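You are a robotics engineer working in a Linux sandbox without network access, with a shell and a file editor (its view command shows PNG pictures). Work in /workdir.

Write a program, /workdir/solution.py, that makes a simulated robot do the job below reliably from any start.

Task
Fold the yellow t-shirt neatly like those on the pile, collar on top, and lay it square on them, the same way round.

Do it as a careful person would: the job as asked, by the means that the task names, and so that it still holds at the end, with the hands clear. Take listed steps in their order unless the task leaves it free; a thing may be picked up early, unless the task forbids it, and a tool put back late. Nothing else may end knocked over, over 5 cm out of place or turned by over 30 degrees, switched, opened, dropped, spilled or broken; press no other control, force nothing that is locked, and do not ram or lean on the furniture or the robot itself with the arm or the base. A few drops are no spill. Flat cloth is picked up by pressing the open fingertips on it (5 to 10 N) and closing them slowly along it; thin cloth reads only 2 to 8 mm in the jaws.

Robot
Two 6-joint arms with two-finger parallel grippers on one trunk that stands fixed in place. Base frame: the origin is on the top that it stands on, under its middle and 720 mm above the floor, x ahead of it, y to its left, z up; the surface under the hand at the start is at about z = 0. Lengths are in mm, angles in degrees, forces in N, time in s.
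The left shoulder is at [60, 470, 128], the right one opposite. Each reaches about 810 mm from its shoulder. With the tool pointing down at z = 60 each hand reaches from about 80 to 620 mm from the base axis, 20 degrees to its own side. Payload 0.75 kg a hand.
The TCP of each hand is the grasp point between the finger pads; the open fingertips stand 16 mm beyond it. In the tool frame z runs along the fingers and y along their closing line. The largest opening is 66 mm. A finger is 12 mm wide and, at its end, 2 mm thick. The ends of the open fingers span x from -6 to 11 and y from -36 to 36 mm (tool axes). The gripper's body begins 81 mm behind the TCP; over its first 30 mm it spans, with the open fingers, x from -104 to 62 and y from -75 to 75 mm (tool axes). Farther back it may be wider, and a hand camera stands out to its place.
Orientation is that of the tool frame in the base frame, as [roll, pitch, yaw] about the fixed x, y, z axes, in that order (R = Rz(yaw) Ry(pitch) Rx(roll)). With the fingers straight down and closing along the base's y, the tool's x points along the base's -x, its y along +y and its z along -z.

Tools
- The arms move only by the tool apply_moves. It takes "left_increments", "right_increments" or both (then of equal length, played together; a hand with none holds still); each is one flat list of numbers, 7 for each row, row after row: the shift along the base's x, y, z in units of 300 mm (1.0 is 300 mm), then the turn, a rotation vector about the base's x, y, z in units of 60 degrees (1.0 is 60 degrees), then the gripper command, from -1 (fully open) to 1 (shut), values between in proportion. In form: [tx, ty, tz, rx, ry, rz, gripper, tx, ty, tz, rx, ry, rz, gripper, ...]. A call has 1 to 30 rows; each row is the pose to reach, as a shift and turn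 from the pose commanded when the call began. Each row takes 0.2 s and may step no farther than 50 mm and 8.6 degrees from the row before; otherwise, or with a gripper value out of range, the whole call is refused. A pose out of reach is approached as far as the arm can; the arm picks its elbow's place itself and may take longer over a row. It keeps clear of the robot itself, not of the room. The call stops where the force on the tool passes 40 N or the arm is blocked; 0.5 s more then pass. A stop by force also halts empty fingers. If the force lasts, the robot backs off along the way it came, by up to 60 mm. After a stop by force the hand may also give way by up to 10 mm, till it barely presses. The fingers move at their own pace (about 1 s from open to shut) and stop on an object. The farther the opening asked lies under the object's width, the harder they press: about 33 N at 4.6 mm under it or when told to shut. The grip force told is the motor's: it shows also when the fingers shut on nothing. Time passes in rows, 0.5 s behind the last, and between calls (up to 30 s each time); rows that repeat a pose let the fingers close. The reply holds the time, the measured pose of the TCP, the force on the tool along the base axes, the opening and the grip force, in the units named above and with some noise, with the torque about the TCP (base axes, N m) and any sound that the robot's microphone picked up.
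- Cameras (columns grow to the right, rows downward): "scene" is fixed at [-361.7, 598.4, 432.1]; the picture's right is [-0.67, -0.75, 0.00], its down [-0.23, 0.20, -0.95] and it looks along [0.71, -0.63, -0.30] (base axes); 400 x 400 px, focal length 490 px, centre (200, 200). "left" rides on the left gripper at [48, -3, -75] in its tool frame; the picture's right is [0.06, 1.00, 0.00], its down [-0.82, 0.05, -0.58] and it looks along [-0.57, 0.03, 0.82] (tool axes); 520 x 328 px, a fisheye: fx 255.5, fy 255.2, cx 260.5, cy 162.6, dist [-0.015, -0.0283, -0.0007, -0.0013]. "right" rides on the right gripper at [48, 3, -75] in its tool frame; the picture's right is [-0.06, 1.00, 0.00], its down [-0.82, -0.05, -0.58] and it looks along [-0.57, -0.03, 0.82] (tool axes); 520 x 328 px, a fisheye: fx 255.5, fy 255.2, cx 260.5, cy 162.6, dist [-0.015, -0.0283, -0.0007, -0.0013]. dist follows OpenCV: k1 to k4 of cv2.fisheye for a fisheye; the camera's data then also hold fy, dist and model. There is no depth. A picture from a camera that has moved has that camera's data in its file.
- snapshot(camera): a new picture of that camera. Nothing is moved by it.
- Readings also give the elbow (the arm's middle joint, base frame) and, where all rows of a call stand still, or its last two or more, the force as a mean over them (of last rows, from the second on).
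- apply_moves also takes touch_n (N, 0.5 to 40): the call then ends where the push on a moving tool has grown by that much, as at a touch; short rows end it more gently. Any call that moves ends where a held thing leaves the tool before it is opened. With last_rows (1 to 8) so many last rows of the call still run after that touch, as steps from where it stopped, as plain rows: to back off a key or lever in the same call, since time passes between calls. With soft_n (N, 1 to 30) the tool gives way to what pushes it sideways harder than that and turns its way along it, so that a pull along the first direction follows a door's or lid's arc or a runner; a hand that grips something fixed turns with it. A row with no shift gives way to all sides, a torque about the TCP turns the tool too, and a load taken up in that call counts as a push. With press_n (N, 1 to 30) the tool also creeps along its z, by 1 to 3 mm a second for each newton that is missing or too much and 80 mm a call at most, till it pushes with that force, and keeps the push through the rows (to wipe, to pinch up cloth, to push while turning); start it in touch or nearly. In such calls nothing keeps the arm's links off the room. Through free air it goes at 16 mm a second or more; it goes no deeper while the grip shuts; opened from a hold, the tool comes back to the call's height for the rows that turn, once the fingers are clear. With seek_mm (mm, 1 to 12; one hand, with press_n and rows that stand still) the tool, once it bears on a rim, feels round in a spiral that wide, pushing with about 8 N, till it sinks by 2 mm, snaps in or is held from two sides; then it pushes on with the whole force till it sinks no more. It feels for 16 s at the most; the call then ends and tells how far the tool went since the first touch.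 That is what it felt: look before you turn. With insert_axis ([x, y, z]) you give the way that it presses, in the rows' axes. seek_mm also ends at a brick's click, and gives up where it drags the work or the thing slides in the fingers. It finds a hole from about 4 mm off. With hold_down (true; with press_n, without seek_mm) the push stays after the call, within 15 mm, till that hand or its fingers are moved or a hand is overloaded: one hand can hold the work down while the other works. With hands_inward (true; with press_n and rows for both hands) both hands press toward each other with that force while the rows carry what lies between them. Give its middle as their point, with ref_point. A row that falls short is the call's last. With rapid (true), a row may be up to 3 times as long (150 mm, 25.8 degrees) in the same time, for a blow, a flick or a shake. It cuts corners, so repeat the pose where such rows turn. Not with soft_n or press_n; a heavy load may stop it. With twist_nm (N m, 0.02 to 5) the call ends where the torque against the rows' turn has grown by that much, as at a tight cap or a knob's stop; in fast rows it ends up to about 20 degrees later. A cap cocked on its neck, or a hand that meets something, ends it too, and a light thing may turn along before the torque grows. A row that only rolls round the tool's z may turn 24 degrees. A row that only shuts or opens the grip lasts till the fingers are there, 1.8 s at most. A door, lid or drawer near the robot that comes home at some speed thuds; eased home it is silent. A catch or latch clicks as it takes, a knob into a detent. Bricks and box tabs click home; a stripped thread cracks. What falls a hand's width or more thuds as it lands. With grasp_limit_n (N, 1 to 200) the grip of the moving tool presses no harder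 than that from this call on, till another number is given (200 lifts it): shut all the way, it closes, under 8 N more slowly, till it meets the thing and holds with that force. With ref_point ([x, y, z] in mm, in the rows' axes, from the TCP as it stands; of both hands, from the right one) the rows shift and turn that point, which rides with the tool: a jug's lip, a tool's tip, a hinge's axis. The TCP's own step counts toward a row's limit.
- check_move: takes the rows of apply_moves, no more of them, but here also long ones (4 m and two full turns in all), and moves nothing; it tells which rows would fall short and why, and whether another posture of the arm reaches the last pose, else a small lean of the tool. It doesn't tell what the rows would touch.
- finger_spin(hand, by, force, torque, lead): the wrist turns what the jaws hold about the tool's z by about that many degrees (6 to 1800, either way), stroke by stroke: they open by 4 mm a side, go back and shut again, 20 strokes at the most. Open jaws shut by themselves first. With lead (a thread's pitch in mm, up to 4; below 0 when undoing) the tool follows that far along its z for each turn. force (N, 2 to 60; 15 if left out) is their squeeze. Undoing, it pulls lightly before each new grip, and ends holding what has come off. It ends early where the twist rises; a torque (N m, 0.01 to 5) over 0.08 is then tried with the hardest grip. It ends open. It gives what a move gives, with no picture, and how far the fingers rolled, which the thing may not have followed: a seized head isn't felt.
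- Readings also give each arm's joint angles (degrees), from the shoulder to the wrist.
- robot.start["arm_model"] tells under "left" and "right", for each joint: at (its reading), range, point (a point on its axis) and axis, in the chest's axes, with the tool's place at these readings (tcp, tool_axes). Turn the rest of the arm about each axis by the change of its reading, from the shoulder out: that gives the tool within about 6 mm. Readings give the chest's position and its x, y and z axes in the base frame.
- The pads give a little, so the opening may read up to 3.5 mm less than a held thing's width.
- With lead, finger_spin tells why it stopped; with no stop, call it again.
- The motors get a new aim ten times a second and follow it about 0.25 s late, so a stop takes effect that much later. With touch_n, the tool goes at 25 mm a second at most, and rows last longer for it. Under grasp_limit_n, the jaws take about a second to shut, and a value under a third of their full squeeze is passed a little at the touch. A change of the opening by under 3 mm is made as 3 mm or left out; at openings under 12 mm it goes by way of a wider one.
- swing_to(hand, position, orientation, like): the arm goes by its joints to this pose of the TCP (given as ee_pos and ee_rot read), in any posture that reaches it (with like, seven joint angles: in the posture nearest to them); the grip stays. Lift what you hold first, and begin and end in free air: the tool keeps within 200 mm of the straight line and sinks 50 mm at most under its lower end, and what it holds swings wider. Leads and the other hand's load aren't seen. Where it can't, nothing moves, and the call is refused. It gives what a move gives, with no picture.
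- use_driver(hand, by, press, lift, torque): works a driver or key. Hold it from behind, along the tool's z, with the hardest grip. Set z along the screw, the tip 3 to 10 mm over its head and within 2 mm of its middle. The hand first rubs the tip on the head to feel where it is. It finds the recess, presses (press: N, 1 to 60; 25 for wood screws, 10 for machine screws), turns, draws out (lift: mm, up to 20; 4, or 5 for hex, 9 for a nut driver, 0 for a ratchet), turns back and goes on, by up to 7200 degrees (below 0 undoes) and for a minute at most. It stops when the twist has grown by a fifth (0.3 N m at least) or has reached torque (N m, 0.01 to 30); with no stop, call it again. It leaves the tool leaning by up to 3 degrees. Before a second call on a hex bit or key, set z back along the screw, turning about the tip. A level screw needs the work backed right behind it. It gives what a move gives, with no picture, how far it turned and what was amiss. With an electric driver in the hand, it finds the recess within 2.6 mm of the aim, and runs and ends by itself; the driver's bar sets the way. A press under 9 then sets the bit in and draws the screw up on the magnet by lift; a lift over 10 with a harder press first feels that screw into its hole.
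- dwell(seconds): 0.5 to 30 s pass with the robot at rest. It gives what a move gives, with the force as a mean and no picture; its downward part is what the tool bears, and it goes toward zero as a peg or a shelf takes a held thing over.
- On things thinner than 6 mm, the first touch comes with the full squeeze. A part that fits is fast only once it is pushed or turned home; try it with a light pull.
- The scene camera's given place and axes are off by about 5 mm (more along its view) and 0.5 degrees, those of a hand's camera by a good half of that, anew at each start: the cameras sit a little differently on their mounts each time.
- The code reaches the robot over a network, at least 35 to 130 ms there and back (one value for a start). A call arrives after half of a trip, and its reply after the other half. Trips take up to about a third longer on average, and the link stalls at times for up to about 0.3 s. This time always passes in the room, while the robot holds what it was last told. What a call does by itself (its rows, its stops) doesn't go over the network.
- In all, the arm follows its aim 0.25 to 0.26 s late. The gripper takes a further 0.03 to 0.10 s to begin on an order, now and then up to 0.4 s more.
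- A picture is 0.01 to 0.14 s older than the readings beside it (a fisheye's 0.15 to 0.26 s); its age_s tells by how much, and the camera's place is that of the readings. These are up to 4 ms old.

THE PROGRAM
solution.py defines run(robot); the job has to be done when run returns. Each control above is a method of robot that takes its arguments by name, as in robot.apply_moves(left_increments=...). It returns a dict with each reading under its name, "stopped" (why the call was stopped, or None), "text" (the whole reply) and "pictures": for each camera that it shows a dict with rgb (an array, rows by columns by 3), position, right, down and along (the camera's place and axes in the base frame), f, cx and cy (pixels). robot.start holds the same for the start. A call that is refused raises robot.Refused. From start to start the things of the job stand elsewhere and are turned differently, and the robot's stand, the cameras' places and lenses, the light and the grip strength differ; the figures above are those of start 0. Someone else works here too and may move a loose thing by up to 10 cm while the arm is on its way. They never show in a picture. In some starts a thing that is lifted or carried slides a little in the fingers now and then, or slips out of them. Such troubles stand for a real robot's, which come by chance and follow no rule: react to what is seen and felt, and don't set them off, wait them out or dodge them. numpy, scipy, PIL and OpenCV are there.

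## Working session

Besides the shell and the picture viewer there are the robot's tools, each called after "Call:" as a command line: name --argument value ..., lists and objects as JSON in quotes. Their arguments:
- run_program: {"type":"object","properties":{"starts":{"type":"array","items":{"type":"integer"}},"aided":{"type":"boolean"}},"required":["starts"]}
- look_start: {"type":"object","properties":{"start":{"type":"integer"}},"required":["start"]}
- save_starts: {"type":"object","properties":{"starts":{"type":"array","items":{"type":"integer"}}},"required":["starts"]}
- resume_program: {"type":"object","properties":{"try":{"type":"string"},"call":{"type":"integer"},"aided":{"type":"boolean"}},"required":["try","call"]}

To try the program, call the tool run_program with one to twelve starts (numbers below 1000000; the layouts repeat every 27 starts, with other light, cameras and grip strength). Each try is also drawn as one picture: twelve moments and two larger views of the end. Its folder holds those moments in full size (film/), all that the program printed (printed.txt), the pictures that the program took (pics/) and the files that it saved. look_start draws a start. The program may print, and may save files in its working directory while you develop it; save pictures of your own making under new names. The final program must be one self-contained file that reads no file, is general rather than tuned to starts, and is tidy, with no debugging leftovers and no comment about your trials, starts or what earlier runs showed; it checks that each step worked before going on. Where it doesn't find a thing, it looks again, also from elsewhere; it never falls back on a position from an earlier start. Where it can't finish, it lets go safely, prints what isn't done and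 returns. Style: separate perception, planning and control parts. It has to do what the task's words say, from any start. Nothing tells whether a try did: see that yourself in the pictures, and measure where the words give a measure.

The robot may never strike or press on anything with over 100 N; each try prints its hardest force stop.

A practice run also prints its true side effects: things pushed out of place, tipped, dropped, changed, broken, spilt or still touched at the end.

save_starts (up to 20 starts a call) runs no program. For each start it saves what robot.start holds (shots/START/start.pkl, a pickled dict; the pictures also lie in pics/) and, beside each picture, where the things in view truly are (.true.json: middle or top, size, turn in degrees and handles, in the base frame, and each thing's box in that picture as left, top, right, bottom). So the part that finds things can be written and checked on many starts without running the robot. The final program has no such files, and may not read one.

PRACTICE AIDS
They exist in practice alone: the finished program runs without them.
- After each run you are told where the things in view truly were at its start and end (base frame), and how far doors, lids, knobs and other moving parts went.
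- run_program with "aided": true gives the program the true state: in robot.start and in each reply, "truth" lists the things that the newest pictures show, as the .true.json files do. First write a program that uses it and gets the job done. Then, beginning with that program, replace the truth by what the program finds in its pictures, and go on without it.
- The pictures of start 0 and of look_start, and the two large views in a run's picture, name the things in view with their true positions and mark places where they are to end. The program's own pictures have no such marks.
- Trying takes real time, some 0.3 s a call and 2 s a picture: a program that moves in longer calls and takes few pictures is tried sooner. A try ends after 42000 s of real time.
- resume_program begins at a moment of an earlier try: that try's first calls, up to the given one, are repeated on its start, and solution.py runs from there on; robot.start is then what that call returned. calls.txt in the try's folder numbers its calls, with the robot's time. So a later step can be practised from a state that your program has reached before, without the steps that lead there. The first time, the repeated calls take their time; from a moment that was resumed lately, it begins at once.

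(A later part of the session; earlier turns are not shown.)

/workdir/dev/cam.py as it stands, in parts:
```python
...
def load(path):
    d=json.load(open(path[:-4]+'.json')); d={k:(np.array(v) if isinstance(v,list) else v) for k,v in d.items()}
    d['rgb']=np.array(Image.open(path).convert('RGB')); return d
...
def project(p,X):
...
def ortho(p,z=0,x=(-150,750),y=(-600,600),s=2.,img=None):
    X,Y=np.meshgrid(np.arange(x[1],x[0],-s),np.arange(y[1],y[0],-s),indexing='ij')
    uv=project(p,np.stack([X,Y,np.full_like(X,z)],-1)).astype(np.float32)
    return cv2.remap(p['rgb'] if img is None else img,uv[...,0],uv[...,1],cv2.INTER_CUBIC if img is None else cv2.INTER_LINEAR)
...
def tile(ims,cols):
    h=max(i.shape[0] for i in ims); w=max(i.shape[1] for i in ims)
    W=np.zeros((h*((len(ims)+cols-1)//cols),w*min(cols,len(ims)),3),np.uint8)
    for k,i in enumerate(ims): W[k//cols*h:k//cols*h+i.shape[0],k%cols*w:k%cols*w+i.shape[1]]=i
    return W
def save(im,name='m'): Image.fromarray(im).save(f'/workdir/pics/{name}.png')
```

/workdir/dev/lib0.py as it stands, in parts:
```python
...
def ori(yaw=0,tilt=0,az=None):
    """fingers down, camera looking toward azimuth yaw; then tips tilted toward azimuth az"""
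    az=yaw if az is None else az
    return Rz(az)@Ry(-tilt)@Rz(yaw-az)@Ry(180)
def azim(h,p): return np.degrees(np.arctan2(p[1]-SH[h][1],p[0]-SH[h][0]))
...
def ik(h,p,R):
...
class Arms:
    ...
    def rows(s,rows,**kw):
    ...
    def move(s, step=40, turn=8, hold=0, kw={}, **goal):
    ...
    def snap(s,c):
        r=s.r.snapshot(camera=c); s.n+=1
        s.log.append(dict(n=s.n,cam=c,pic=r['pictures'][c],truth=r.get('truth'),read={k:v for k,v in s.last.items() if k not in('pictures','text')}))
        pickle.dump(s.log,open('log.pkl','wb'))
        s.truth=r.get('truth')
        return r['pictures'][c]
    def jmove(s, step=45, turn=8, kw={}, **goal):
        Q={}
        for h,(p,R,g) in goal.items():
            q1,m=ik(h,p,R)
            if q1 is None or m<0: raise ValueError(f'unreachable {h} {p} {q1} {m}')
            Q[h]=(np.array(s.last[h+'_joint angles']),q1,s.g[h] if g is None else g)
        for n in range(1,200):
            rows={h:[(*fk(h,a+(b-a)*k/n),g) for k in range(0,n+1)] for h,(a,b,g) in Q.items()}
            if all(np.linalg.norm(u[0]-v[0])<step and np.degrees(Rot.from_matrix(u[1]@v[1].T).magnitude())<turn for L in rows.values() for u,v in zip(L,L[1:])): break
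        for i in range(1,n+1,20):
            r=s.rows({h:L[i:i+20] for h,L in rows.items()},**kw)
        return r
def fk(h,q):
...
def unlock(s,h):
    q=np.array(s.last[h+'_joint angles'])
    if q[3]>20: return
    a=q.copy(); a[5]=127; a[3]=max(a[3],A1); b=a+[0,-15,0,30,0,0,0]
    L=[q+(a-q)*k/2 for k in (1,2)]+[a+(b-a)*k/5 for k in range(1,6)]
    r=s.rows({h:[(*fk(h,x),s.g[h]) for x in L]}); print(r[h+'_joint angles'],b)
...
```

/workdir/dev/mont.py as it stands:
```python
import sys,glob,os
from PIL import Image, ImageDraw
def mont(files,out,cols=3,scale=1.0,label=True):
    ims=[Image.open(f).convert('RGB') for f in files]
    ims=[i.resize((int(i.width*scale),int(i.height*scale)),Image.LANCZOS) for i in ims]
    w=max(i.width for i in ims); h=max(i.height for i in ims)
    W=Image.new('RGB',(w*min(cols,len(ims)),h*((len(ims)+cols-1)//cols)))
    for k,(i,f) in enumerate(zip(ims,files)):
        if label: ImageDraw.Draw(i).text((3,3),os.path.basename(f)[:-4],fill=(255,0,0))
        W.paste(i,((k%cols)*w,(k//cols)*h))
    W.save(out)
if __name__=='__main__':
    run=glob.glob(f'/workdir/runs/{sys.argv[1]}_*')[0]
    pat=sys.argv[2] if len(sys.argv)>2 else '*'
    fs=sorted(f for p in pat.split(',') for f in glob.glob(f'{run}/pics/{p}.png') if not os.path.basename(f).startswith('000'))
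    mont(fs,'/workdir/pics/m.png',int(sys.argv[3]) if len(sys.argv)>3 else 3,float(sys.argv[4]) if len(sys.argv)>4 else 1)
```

View /workdir/pics/m.png

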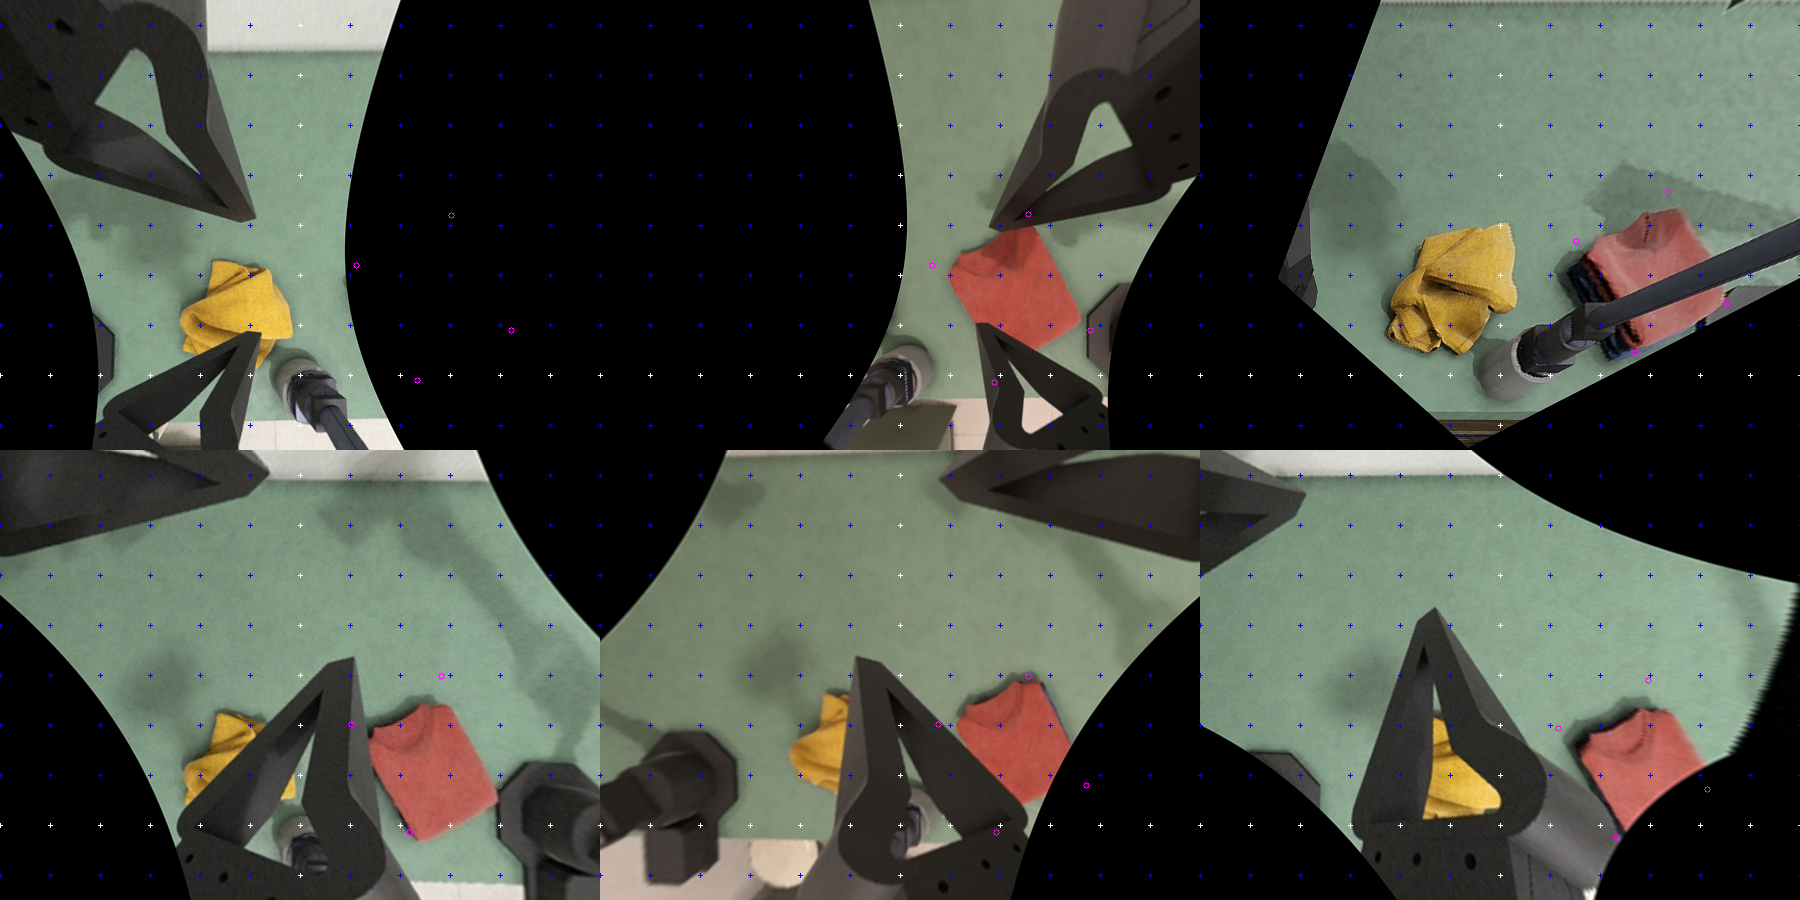

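```bash
cd /workdir && cat > solution.py <<'E'
import sys; sys.path.insert(0,'/workdir/dev')
from lib0 import *
def look(h,p,tilt,spin=165,g=-1):
    az=azim(h,p); return (p,ori(az+(spin if h=='left' else -spin),tilt,az),g)
def T(A):
    for t in A.truth:
        if t['name'].startswith('y'): print(t)
def run(robot):
    A=Arms(robot)
    A.unlock('right')
    A.jmove(left=look('left',[150,130,120],0,0),right=look('right',[280,-330,350],80,0))
    A.snap('left')
    A.move(left=([150,130,25],None,None),step=25)
    A.move(left=([150,130,0],None,None),step=5,kw=dict(touch_n=6))
    A.snap('left')
    A.move(left=(None,None,1),hold=5)
    A.snap('left')
    A.move(left=([200,130,250],None,None))
    A.snap('scene');T(A)
    A.jmove(left=look('left',[350,100,600],70,0,1))
    A.snap('scene');T(A);A.snap('right');A.snap('left')
    A.move(left=(None,None,1),hold=5)
    A.snap('scene');T(A);A.snap('right')
E
```

```text
(no output)
```

Call:
run_program --starts '[0]' --aided true

```text
start 0: the program crashed; ended at 14 s after 10 calls; force stops 0; side effects: child tee is still touched; picture: runs/010_start0/film.png
truly, at the start (base frame, mm): yellow t-shirt middle [143.0, 121.0, 22.0], its own corners (two of the hem, then the upper outer ends) [[96.0, 91.0, 3.0], [146.0, 127.0, 2.0], [184.0, 64.0, 1.0], [84.0, 229.0, 1.0]], the middle of its top edge [184.0, 162.0, 2.0], 22% lying open; folded t-shirt middle [153.0, -220.0, 31.0], turned -62.0 degrees; folded t-shirt middle [155.0, -232.0, 10.0], turned -65.0 degrees
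truly, at the end (base frame, mm): yellow t-shirt middle [200.0, 112.0, 192.0], its own corners (two of the hem, then the upper outer ends) [[181.0, 76.0, 162.0], [203.0, 66.0, 148.0], [217.0, 21.0, 112.0], [204.0, 136.0, 82.0]], the middle of its top edge [216.0, 91.0, 142.0], 14% lying open; folded t-shirt middle [153.0, -220.0, 31.0], turned -62.0 degrees; folded t-shirt middle [155.0, -232.0, 10.0], turned -65.0 degrees
[1] t=2.0 real 4.4  r p[251.3 -71.4 221. ] err[ 3.5  7.8 -5.8] F[4.8 8.2 2.4] w66.0 right hand out of reach, approached as far as the arm can:row 7 (row 7: joint 5 at its end (1 is at the shoulder); short by 7.0 mm and 2.0 degrees)
[64.3, 35.9, 0.0, 40.5, 0.1, 125.2, 63.9] [ 64.3  35.1   0.   41.2   0.1 127.   63.8]
[2] t=6.0 real 8.2  l p[149.5 131.8 122.1] err[-0.5  1.8  2.1] F[0.8 0.4 1.6] w66.0 r p[ 277.5 -332.5  361.8] err[-2.5 -2.5 11.8] F[1.3 0.9 2.4] w66.0
[4] t=7.6 real 17.2  l p[151.3 128.8  29.3] err[ 1.3 -1.2  4.3] F[-0.1  1.1  8.8] w66.0
[5] t=8.9 real 44.0 stopped in row 3 (left hand): the force on the tool changed by as much as was asked; the commanded pose now lies on the row's line, as far along as the tool got l p[151.6 127.5  29. ] err[ 1.6 -2.5 29. ] F[-0.3  2.   6.6] w66.0
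[7] t=12.3 real 103.1  l p[151.8 126.4  29.6] err[ 0.2 -1.1  0.6] F[ 0.8 -1.1  4.2] w9.9
[9] t=14.2 real 49.5  l p[198.7 128.1 241.5] err[-1.3 -1.9 -8.5] F[-1.4  1.4 -2.5] w9.7
{'name': 'yellow t-shirt', 'centre': [200.0, 112.0, 192.0], 'corners': [[272.0, 83.0, 139.0], [182.0, 232.0, 194.0], [151.0, 200.0, 206.0], [171.0, 14.0, 192.0]], 'top_z': 263.0, 'own_corners': [[181.0, 76.0, 162.0], [202.0, 66.0, 148.0], [214.0, 20.0, 112.0], [205.0, 136.0, 82.0]], 'lies_open': 0.14, 'neck': [216.0, 90.0, 142.0]}
Traceback (most recent call last):
  File "solution.py", line 20, in run
    A.jmove(left=look('left',[350,100,600],70,0,1))
    ~~~~~~~^^^^^^^^^^^^^^^^^^^^^^^^^^^^^^^^^^^^^^^^
  File "/workdir/dev/lib0.py", line 71, in jmove
    if q1 is None or m<0: raise ValueError(f'unreachable {h} {p} {q1} {m}')
                          ^^^^^^^^^^^^^^^^^^^^^^^^^^^^^^^^^^^^^^^^^^^^^^^^^
ValueError: unreachable left [350, 100, 600] None -4.674906113576299
```

```bash
cd /workdir; python3 dev/mont.py 010 '*' 2 1.4; ps aux | head -30; lscpu | head -40
```

```text
USER       PID %CPU %MEM    VSZ   RSS TTY      STAT START   TIME COMMAND
root         1  0.2  0.3  64624 12548 ?        S<Ll 21:43   0:05 /process_api --firecracker-init --addr 0.0.0.0:2024 --max-ws-buffer-size 32768 --block-local-connections --log-vsock-port 5002 --control-vsock-port 5001 --listen-vsock-port 2024 --tcp-readiness-only --auth-required
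root         2  0.0  0.0      0     0 ?        S    21:43   0:00 [kthreadd]
root         3  0.0  0.0      0     0 ?        S    21:43   0:00 [pool_workqueue_release]
root         4  0.0  0.0      0     0 ?        I<   21:43   0:00 [kworker/R-rcu_gp]
root         5  0.0  0.0      0     0 ?        I<   21:43   0:00 [kworker/R-sync_wq]
root         6  0.0  0.0      0     0 ?        I<   21:43   0:00 [kworker/R-kvfree_rcu_reclaim]
root         7  0.0  0.0      0     0 ?        I<   21:43   0:00 [kworker/R-slub_flushwq]
root         8  0.0  0.0      0     0 ?        I<   21:43   0:00 [kworker/R-netns]
root         9  0.0  0.0      0     0 ?        I    21:43   0:00 [kworker/0:0-cgroup_free]
root        10  0.0  0.0      0     0 ?        I<   21:43   0:00 [kworker/0:0H-kblockd]
root        12  0.0  0.0      0     0 ?        I    21:43   0:00 [kworker/u8:0-ext4-rsv-conversion]
root        13  0.0  0.0      0     0 ?        I<   21:43   0:00 [kworker/R-mm_percpu_wq]
root        14  0.0  0.0      0     0 ?        S    21:43   0:00 [ksoftirqd/0]
root        15  0.0  0.0      0     0 ?        I    21:43   0:00 [rcu_preempt]
root        16  0.0  0.0      0     0 ?        S    21:43   0:00 [rcu_exp_par_gp_kthread_worker/0]
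root        17  0.0  0.0      0     0 ?        S    21:43   0:00 [rcu_exp_gp_kthread_worker]
root        18  0.0  0.0      0     0 ?        S    21:43   0:00 [migration/0]
root        19  0.0  0.0      0     0 ?        I<   21:43   0:00 [kworker/R-vmap_drain]
root        20  0.0  0.0      0     0 ?        I<   21:43   0:00 [kworker/R-vmap_drain_helpers]
root        21  0.0  0.0      0     0 ?        S    21:43   0:00 [cpuhp/0]
root        22  0.0  0.0      0     0 ?        S    21:43   0:00 [cpuhp/1]
root        23  0.0  0.0      0     0 ?        S    21:43   0:00 [migration/1]
root        24  0.0  0.0      0     0 ?        S    21:43   0:00 [ksoftirqd/1]
root        26  0.0  0.0      0     0 ?        I<   21:43   0:00 [kworker/1:0H-kblockd]
root        27  0.0  0.0      0     0 ?        S    21:43   0:00 [kdevtmpfs]
root        28  0.0  0.0      0     0 ?        I<   21:43   0:00 [kworker/R-inet_frag_wq]
root        29  0.0  0.0      0     0 ?        I    21:43   0:00 [rcu_tasks_kthread]
root        30  0.0  0.0      0     0 ?        I    21:43   0:00 [rcu_tasks_rude_kthread]
root        31  0.0  0.0      0     0 ?        I<   21:43   0:00 [kworker/R-cgroup_pidlist_destroy]bash: lscpu: command not found
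```

View /workdir/pics/m.png

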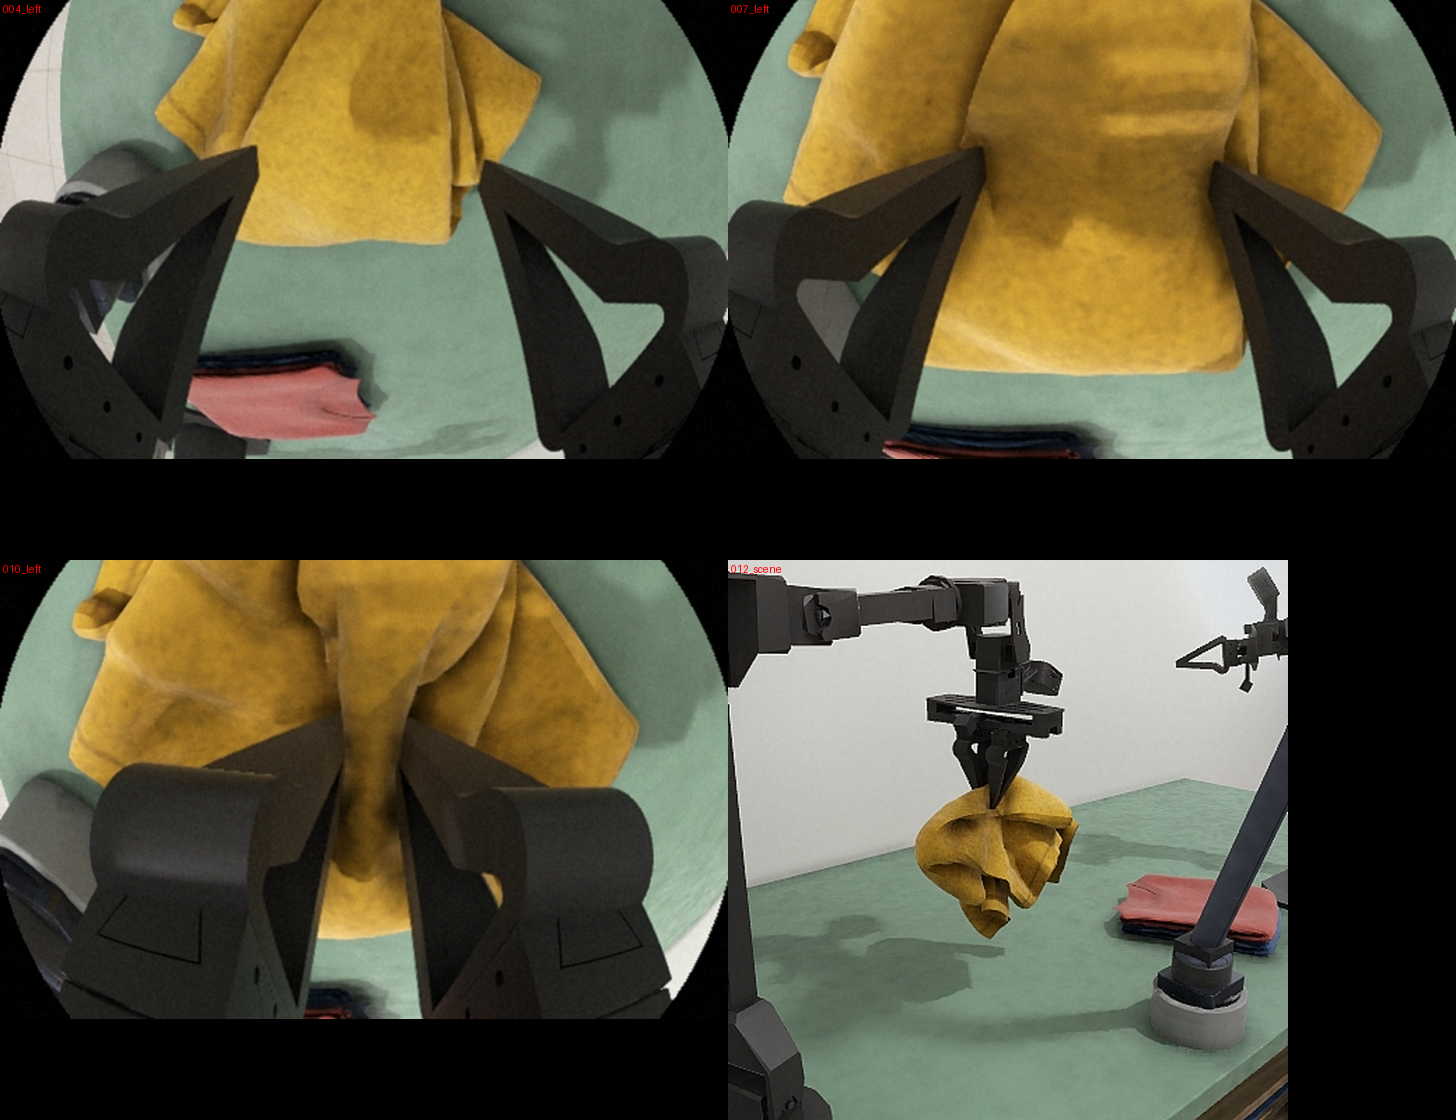

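```bash
cd /workdir && cat > solution.py <<'E'
import sys; sys.path.insert(0,'/workdir/dev')
from lib0 import *
def look(h,p,tilt,spin=165,g=-1):
    az=azim(h,p); return (p,ori(az+(spin if h=='left' else -spin),tilt,az),g)
def T(A):
    for t in A.truth:
        if t['name'].startswith('y'): print({k:t[k] for k in('centre','own_corners','neck','lies_open','top_z')})
def run(robot):
    t0=time.time(); print('wall',time.strftime('%X'))
    A=Arms(robot)
    Y=[t for t in robot.start['truth'] if t['name'].startswith('y')][0]
    c=np.array(Y['centre']); k={163:0,189:1,204:2,152:3}[int(c[0])]
    A.unlock('right')
    if k==0: p=np.array(Y['own_corners'][3]); 
    if k==1: p=np.array(Y['corners'][0]); 
    if k==2: p=np.array(Y['corners'][2]); 
    if k==3: p=c+[0,0,0]
    d=(c-p)[:2]; d=d/(np.linalg.norm(d)+1e-6); p=p[:2]+12*d
    az=azim('left',p); yaw=np.degrees(np.arctan2(d[1],d[0])) if k<3 else az
    yaw=az+(yaw-az+90)%180-90
    R=ori(yaw)
    A.jmove(left=([*p,110],R,-1),right=([330,-300,330],ori(95,90),-1))
    A.snap('left')
    z=14 if k<3 else 58
    A.move(left=([*p,z+15],R,None))
    A.rows({'left':[([*p,z],R,-1),([*p,z],R,-1),([*p,z],R,1)]})
    A.snap('left')
    A.move(left=([p[0]+30,p[1],200],R,None),step=45)
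    A.jmove(left=look('left',[300,130,600],80,0,1))
    A.snap('scene');T(A);A.snap('right');A.snap('left')
    print('wall',time.strftime('%X'),time.time()-t0)
E
```

```text
(no output)
```

Call:
run_program --starts '[1,2,3,6]' --aided true

```text
start 1: the program ran to its end; ended at 17 s after 10 calls; force stops 0; side effects: child tee is still touched; picture: runs/011_start1/film.png
truly, at the start (base frame, mm): yellow t-shirt middle [163.0, 173.0, 22.0], its own corners (two of the hem, then the upper outer ends) [[120.0, 137.0, 3.0], [166.0, 179.0, 2.0], [211.0, 121.0, 1.0], [92.0, 273.0, 2.0]], the middle of its top edge [199.0, 218.0, 2.0], 22% lying open; folded t-shirt middle [124.0, -203.0, 31.0], turned -59.0 degrees; folded t-shirt middle [127.0, -214.0, 10.0], turned -62.0 degrees
truly, at the end (base frame, mm): yellow t-shirt middle [324.0, 98.0, 330.0], its own corners (two of the hem, then the upper outer ends) [[311.0, 80.0, 249.0], [294.0, 154.0, 102.0], [365.0, 79.0, 145.0], [321.0, 110.0, 573.0]], the middle of its top edge [366.0, 161.0, 380.0], 13% lying open; folded t-shirt middle [124.0, -203.0, 31.0], turned -59.0 degrees; folded t-shirt middle [127.0, -214.0, 10.0], turned -62.0 degrees
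wall 22:21:22
[1] t=4.2 real 7.5  l p[101.1 264.1 111.5] err[2.2 0.9 1.5] F[ 0.5 -2.4  2.1] w66.0 r p[ 334.3 -298.9  328.9] err[ 4.3  1.1 -1.1] F[4.4 0.  0.6] w66.0
[3] t=5.5 real 4.3  l p[ 98.  263.5  30.7] err[-0.9  0.3  1.7] F[-1.1 -0.7  0.8] w66.0
[4] t=11.7 real 129.1  l p[ 97.  257.   18.5] err[-1.9 -6.2  4.5] F[-3.4 -0.7 16.3] w2.9
[6] t=13.4 real 33.0  l p[126.6 270.9 188.3] err[ -2.3   7.7 -11.7] F[-1.2  0.7 -2.1] w2.7
[7] t=16.4 real 53.6  l p[304.2 121.6 595.1] err[ 4.2 -8.4 -4.9] F[-2.1  2.6 -4.7] w2.5
{'centre': [326.0, 96.0, 329.0], 'own_corners': [[314.0, 76.0, 248.0], [299.0, 148.0, 100.0], [367.0, 77.0, 145.0], [321.0, 110.0, 572.0]], 'neck': [371.0, 160.0, 380.0], 'lies_open': 0.13, 'top_z': 597.0}
wall 22:25:24 241.59052348136902

start 2: the program ran to its end; ended at 14 s after 10 calls; force stops 0; side effects: child tee is still touched; picture: runs/011_start2/film.png
truly, at the start (base frame, mm): yellow t-shirt middle [189.0, 171.0, 22.0], its own corners (two of the hem, then the upper outer ends) [[139.0, 146.0, 3.0], [193.0, 177.0, 2.0], [224.0, 110.0, 1.0], [141.0, 284.0, 1.0]], the middle of its top edge [234.0, 207.0, 2.0], 22% lying open; folded t-shirt middle [171.0, -217.0, 31.0], turned -104.0 degrees; folded t-shirt middle [167.0, -226.0, 10.0], turned -106.0 degrees
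truly, at the end (base frame, mm): yellow t-shirt middle [318.0, 117.0, 402.0], its own corners (two of the hem, then the upper outer ends) [[333.0, 126.0, 172.0], [371.0, 131.0, 197.0], [361.0, 75.0, 505.0], [411.0, 143.0, 447.0]], the middle of its top edge [331.0, 123.0, 556.0], 9% lying open; folded t-shirt middle [171.0, -217.0, 31.0], turned -104.0 degrees; folded t-shirt middle [167.0, -226.0, 10.0], turned -106.0 degrees
wall 22:21:22
[1] t=4.3 real 7.6  l p[282.9 204.2 112.9] err[0.3 2.  2.9] F[1.  0.7 0.5] w66.0 r p[ 333.9 -299.2  328.9] err[ 3.9  0.8 -1.1] F[4.1 0.6 0.2] w66.0
[3] t=5.7 real 6.2  l p[283.1 202.   29.9] err[ 0.5 -0.2  0.9] F[1.2 0.4 1.4] w66.0
[4] t=8.6 real 55.2  l p[284.1 197.7  16.9] err[ 1.5 -4.5  2.9] F[-0.3 -0.1 10.4] w3.0
[6] t=10.3 real 33.7  l p[305.9 205.8 183.8] err[ -6.7   3.6 -16.2] F[-0.8 -0.1 -2.6] w2.9
[7] t=13.9 real 65.9  l p[314.4 120.6 596. ] err[14.4 -9.4 -4. ] F[ 0.9 -0.1 -2.1] w2.8
{'centre': [318.0, 123.0, 402.0], 'own_corners': [[327.0, 143.0, 171.0], [369.0, 150.0, 199.0], [363.0, 75.0, 505.0], [414.0, 143.0, 450.0]], 'neck': [331.0, 124.0, 556.0], 'lies_open': 0.1, 'top_z': 606.0}
wall 22:24:24 181.98607563972473

start 3: the program crashed; ended at 5 s after 2 calls; force stops 0; side effects: none; picture: runs/011_start3/film.png
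truly, at the start (base frame, mm): yellow t-shirt middle [204.0, 82.0, 22.0], its own corners (two of the hem, then the upper outer ends) [[154.0, 58.0, 3.0], [208.0, 88.0, 2.0], [238.0, 20.0, 1.0], [158.0, 196.0, 1.0]], the middle of its top edge [249.0, 117.0, 2.0], 22% lying open; folded t-shirt middle [142.0, -238.0, 31.0], turned -72.0 degrees; folded t-shirt middle [145.0, -242.0, 10.0], turned -75.0 degrees
truly, at the end (base frame, mm): yellow t-shirt middle [204.0, 82.0, 22.0], its own corners (two of the hem, then the upper outer ends) [[154.0, 58.0, 3.0], [208.0, 88.0, 2.0], [238.0, 20.0, 1.0], [158.0, 196.0, 1.0]], the middle of its top edge [249.0, 117.0, 2.0], 22% lying open; folded t-shirt middle [142.0, -238.0, 31.0], turned -72.0 degrees; folded t-shirt middle [145.0, -242.0, 10.0], turned -75.0 degrees
wall 22:21:22
[1] t=4.6 real 9.1  l p[191.9  93.  156.5] err[2.7 1.5 4. ] F[1.  0.5 1.2] w66.0 r p[ 320.1 -243.8  302. ] err[ 2.2 -0.6  1.2] F[4.9 0.8 0. ] w66.0
Traceback (most recent call last):
  File "solution.py", line 22, in run
    A.jmove(left=([*p,110],R,-1),right=([330,-300,330],ori(95,90),-1))
    ~~~~~~~^^^^^^^^^^^^^^^^^^^^^^^^^^^^^^^^^^^^^^^^^^^^^^^^^^^^^^^^^^^
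  File "/workdir/dev/lib0.py", line 77, in jmove
    r=s.rows({h:L[i:i+20] for h,L in rows.items()},**kw)
  File "/workdir/dev/lib0.py", line 43, in rows
    r=s.r.apply_moves(**a,**kw); s.n+=1
Refused: row 1 steps farther than a row can; nothing moved

start 6: the program ran to its end; ended at 13 s after 10 calls; force stops 0; side effects: child tee is still touched; picture: runs/011_start6/film.png
truly, at the start (base frame, mm): yellow t-shirt middle [152.0, 171.0, 22.0], its own corners (two of the hem, then the upper outer ends) [[103.0, 145.0, 3.0], [156.0, 177.0, 2.0], [188.0, 110.0, 1.0], [103.0, 284.0, 2.0]], the middle of its top edge [197.0, 208.0, 2.0], 22% lying open; folded t-shirt middle [144.0, -160.0, 31.0], turned -93.0 degrees; folded t-shirt middle [142.0, -171.0, 10.0], turned -96.0 degrees
truly, at the end (base frame, mm): yellow t-shirt middle [336.0, 73.0, 513.0], its own corners (two of the hem, then the upper outer ends) [[304.0, 32.0, 380.0], [348.0, 30.0, 512.0], [334.0, -1.0, 480.0], [334.0, 64.0, 343.0]], the middle of its top edge [358.0, 48.0, 486.0], 11% lying open; folded t-shirt middle [144.0, -160.0, 31.0], turned -93.0 degrees; folded t-shirt middle [142.0, -171.0, 10.0], turned -96.0 degrees
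wall 22:21:23
[1] t=4.2 real 9.3  l p[152.6 172.1 113.4] err[0.6 1.1 3.4] F[ 0.9 -0.9  1.1] w66.0 r p[ 333.5 -299.1  326.9] err[ 3.5  0.9 -3.1] F[4.9 1.  0.4] w66.0
[3] t=5.2 real 5.3  l p[152.7 171.5  73.7] err[0.7 0.5 0.7] F[-0.2 -0.1  1.1] w66.0
[4] t=8.3 real 66.2  l p[152.2 172.6  55.2] err[ 0.2  1.6 -2.8] F[1.1 1.3 1.6] w7.2
[6] t=9.7 real 33.7  l p[177.8 169.8 190.1] err[-4.2 -1.2 -9.9] F[ 0.1 -0.1 -3. ] w7.2
[7] t=12.6 real 67.5  l p[308.1 117.  593. ] err[  8.1 -13.   -7. ] F[ 0.  -1.  -2.7] w7.0
{'centre': [338.0, 74.0, 512.0], 'own_corners': [[310.0, 30.0, 379.0], [350.0, 30.0, 512.0], [335.0, 0.0, 479.0], [342.0, 65.0, 342.0]], 'neck': [359.0, 49.0, 486.0], 'lies_open': 0.12, 'top_z': 614.0}
wall 22:24:35 192.86020469665527
```

```bash
cd /workdir; python3 - <<'E'
import sys,glob; sys.path.insert(0,'dev')
from mont import mont
fs=[f for s in (1,2,6) for f in sorted(glob.glob(f'runs/011_start{s}/pics/*.png'))[3:7]]
mont(fs,'pics/m.png',4,.9)
E
```

```text
(no output)
```

View /workdir/pics/m.png

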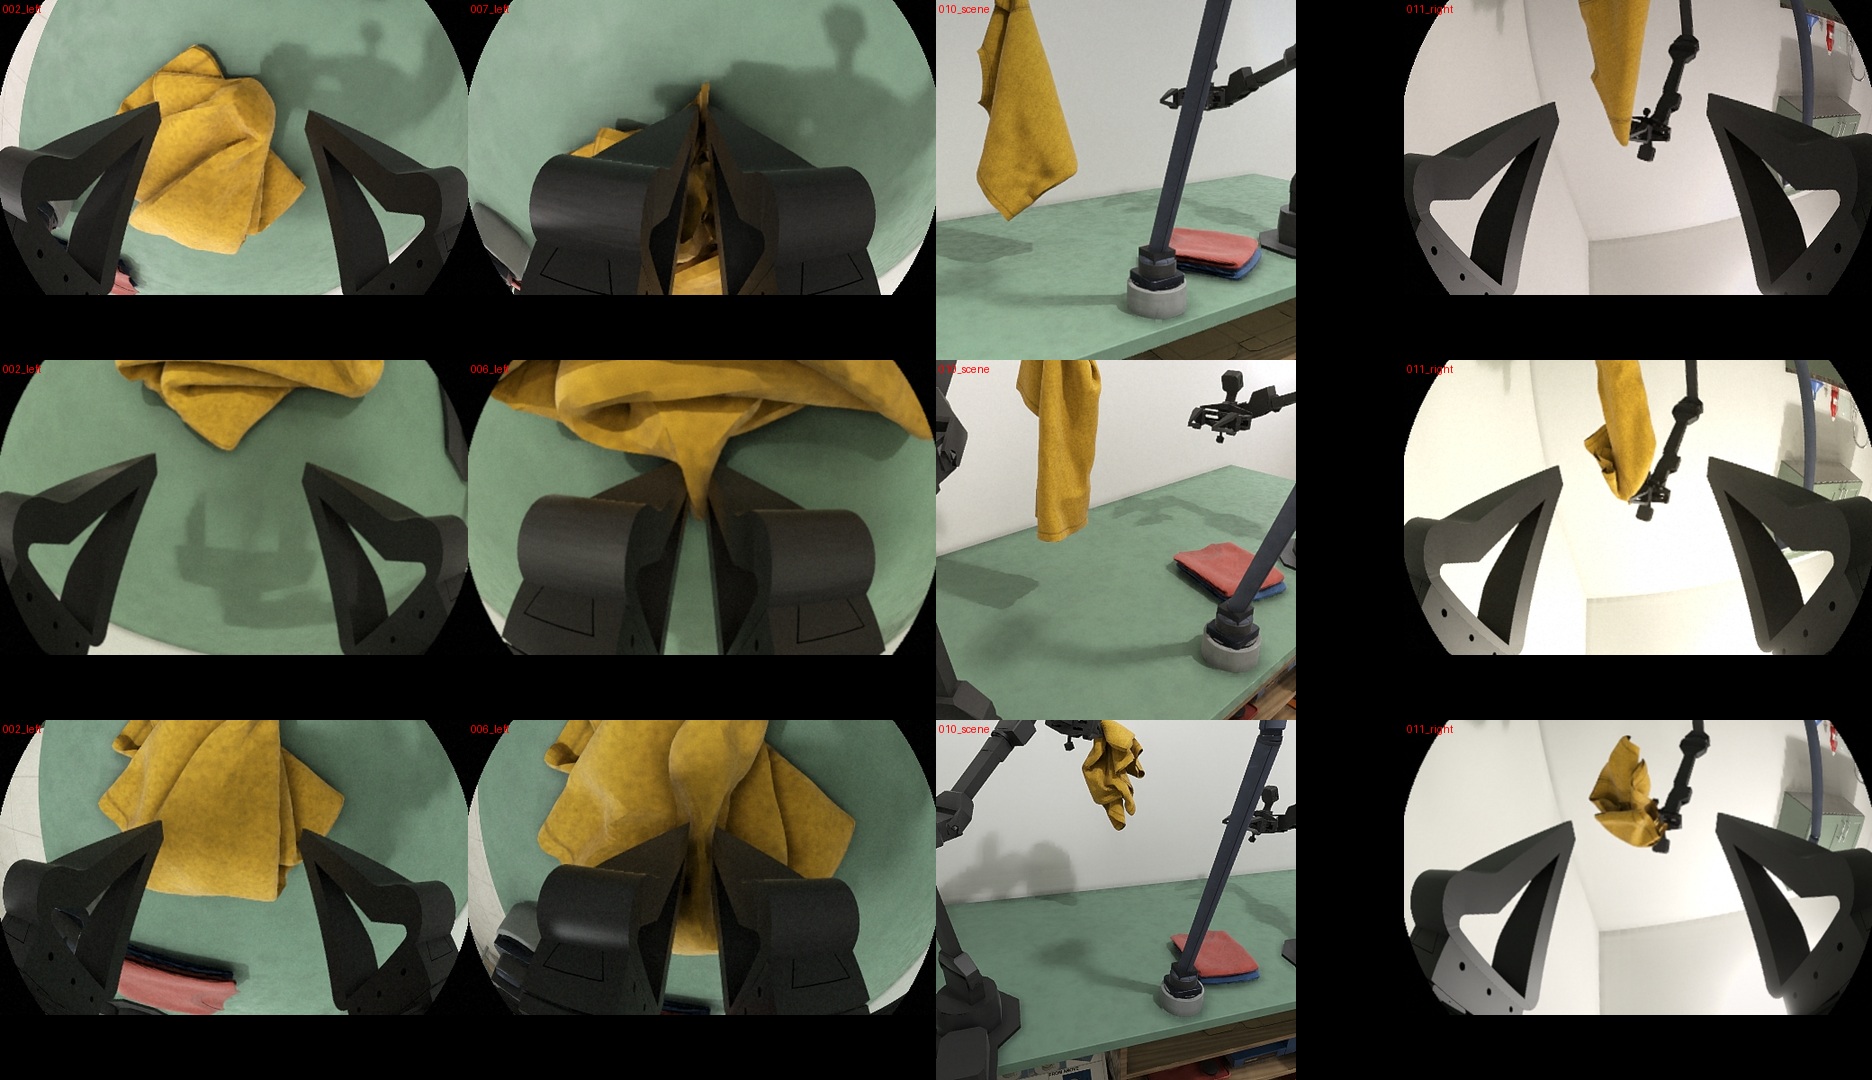

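```bash
cd /workdir; python3 - <<'E'
import sys; sys.path.insert(0,'/workdir/dev')
from cam import *
import json,os
ims=[]
def pv(p,c,yaw,z,s=1.):
    u,v=np.meshgrid(np.arange(-150,150,s),np.arange(150,-150,-s))
    a=np.radians(yaw)
    X=np.stack([c[0]+u*np.cos(a)-v*np.sin(a),c[1]+u*np.sin(a)+v*np.cos(a),np.full_like(u,z)],-1)
    uv=project(p,X).astype(np.float32)
    im=cv2.remap(p['rgb'],uv[...,0],uv[...,1],cv2.INTER_CUBIC)
    cv2.rectangle(im,(int((150-94.5)/s),int((150-114.5)/s)),(int((150+94.5)/s),int((150+114.5)/s)),(255,255,0),1)
    return im
for i in (2,4,6,11,13,17,19,20,21,22,26,29,1,28,55):
    t=[x for x in json.load(open(f'shots/{i}/pics/000_scene.true.json'))['things'] if x['name'].startswith('f') and x['centre'][2]>20]
    if not t: continue
    ims.append(pv(load(f'shots/{i}/pics/000_scene.png'),t[0]['centre'],t[0]['yaw'],38))
for f in ('008_right','011_left','012_right'):
    ims.append(pv(load(f'runs/009_start0/pics/{f}.png'),[153,-220],-62,38))
save(tile(ims,6))
E
```

```text
(no output)
```

View /workdir/pics/m.png

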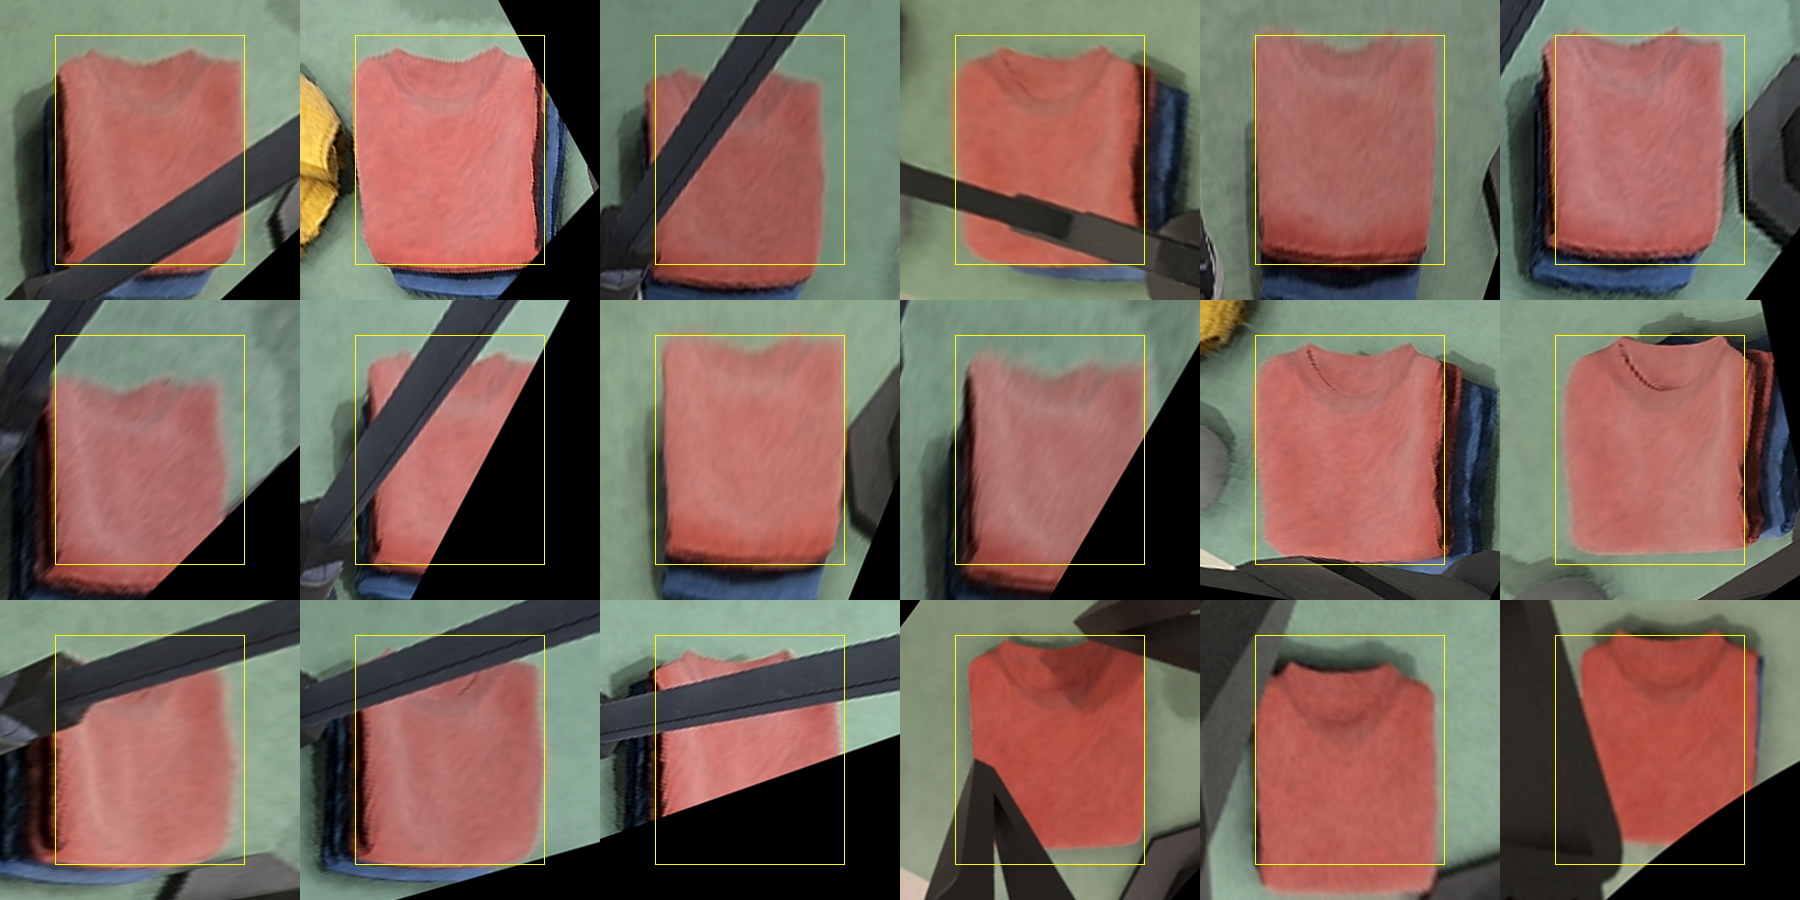

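```bash
cd /workdir; python3 - <<'E'
import sys; sys.path.insert(0,'/workdir/dev')
from cam import *
ims=[]
for f in ('009_start0/pics/007_left','009_start0/pics/011_left','009_start0/pics/012_right','009_start0/pics/009_scene','011_start2/pics/002_left','011_start1/pics/002_left'):
    p=load(f'runs/{f}.png')
    g=np.log(p['rgb'].astype(np.float32).mean(2)+5)
    o=ortho(p,img=g)
    d=cv2.GaussianBlur(o,(0,0),1.5)-cv2.GaussianBlur(o,(0,0),8)
    ims.append(np.repeat(np.clip(128+d*3000,0,255).astype(np.uint8)[...,None],3,2))
save(tile(ims,3))
E
```

```text
(no output)
```

View /workdir/pics/m.png

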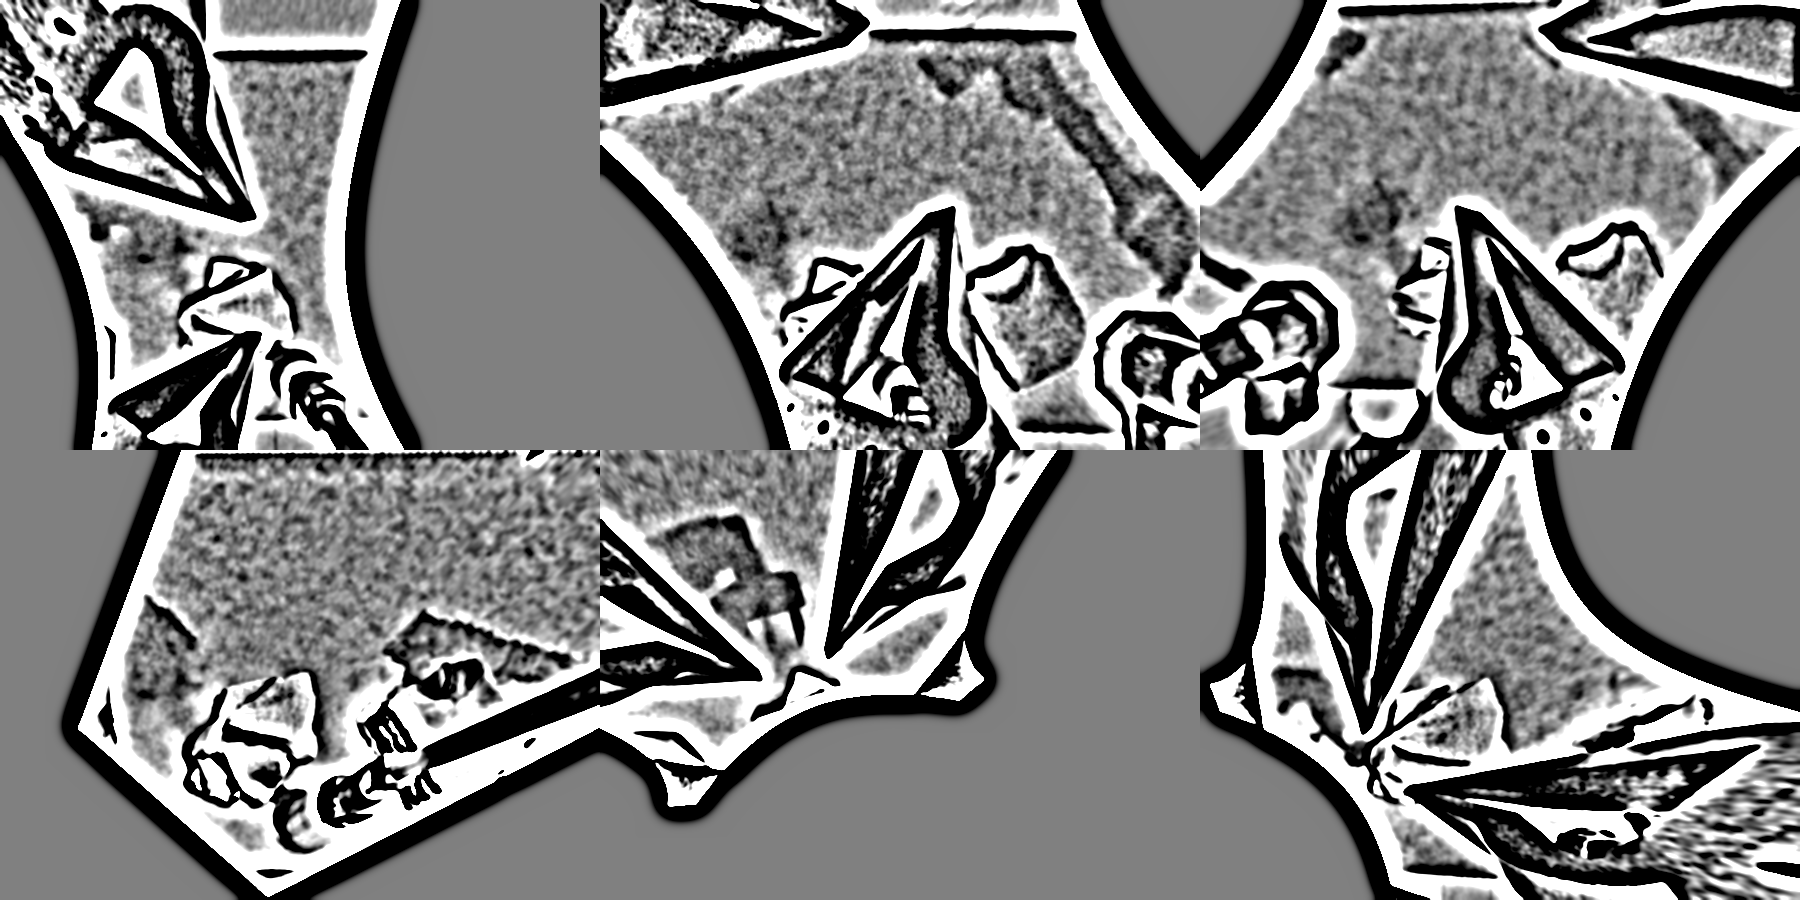

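```bash
cd /workdir && python3 - <<'E'
s=open('dev/lib0.py').read()
s=s.replace("def jmove(s, step=45, turn=8,","def jmove(s, step=42, turn=7.5,")
s=s.replace("""        for i in range(1,n+1,20):
            r=s.rows({h:L[i:i+20] for h,L in rows.items()},**kw)
        return r""","""        if n>28:
            m=n//2
            s.rows({h:L[1:m+1][:30] for h,L in rows.items()},**kw)
            return s.jmove(step,turn,kw,**goal)
        return s.rows({h:L[1:] for h,L in rows.items()},**kw)""")
open('dev/lib0.py','w').write(s)
E
cat > solution.py <<'E'
import sys; sys.path.insert(0,'/workdir/dev')
from lib0 import *
def run(robot):
    A=Arms(robot); A.unlock('right')
    rng=np.random.default_rng(int(robot.start['left_ee_pos'][0]*10))
    prev={h:None for h in H}
    for i in range(22):
        G={}
        for h in H:
            sg=1 if h=='left' else -1
            while True:
                z=rng.uniform(250,520) if i<14 else rng.uniform(80,200)
                p=np.array([rng.uniform(300,580),sg*rng.uniform(110,330),z])
                az=azim(h,p); spin=sg*np.interp(i,[0,7,21],[170,150,-120])+rng.uniform(-30,30)
                R=ori(az+spin,rng.uniform(0,50),az+rng.uniform(-40,40))
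                q,m=ik(h,p,R)
                if q is None or m<6 or abs(q[4])>60: continue
                al=R@[-.57,0,.82]
                if al[2]>-.8: continue
                hit=p+al*(z+60)/-al[2]
                if not(300<hit[0]<620 and abs(hit[1])<330): continue
                break
            G[h]=(p,R,-1)
        A.jmove(**G)
        A.snap('left');A.snap('right')
        if i in(0,10):A.snap('scene')
E
```

```text
(no output)
```

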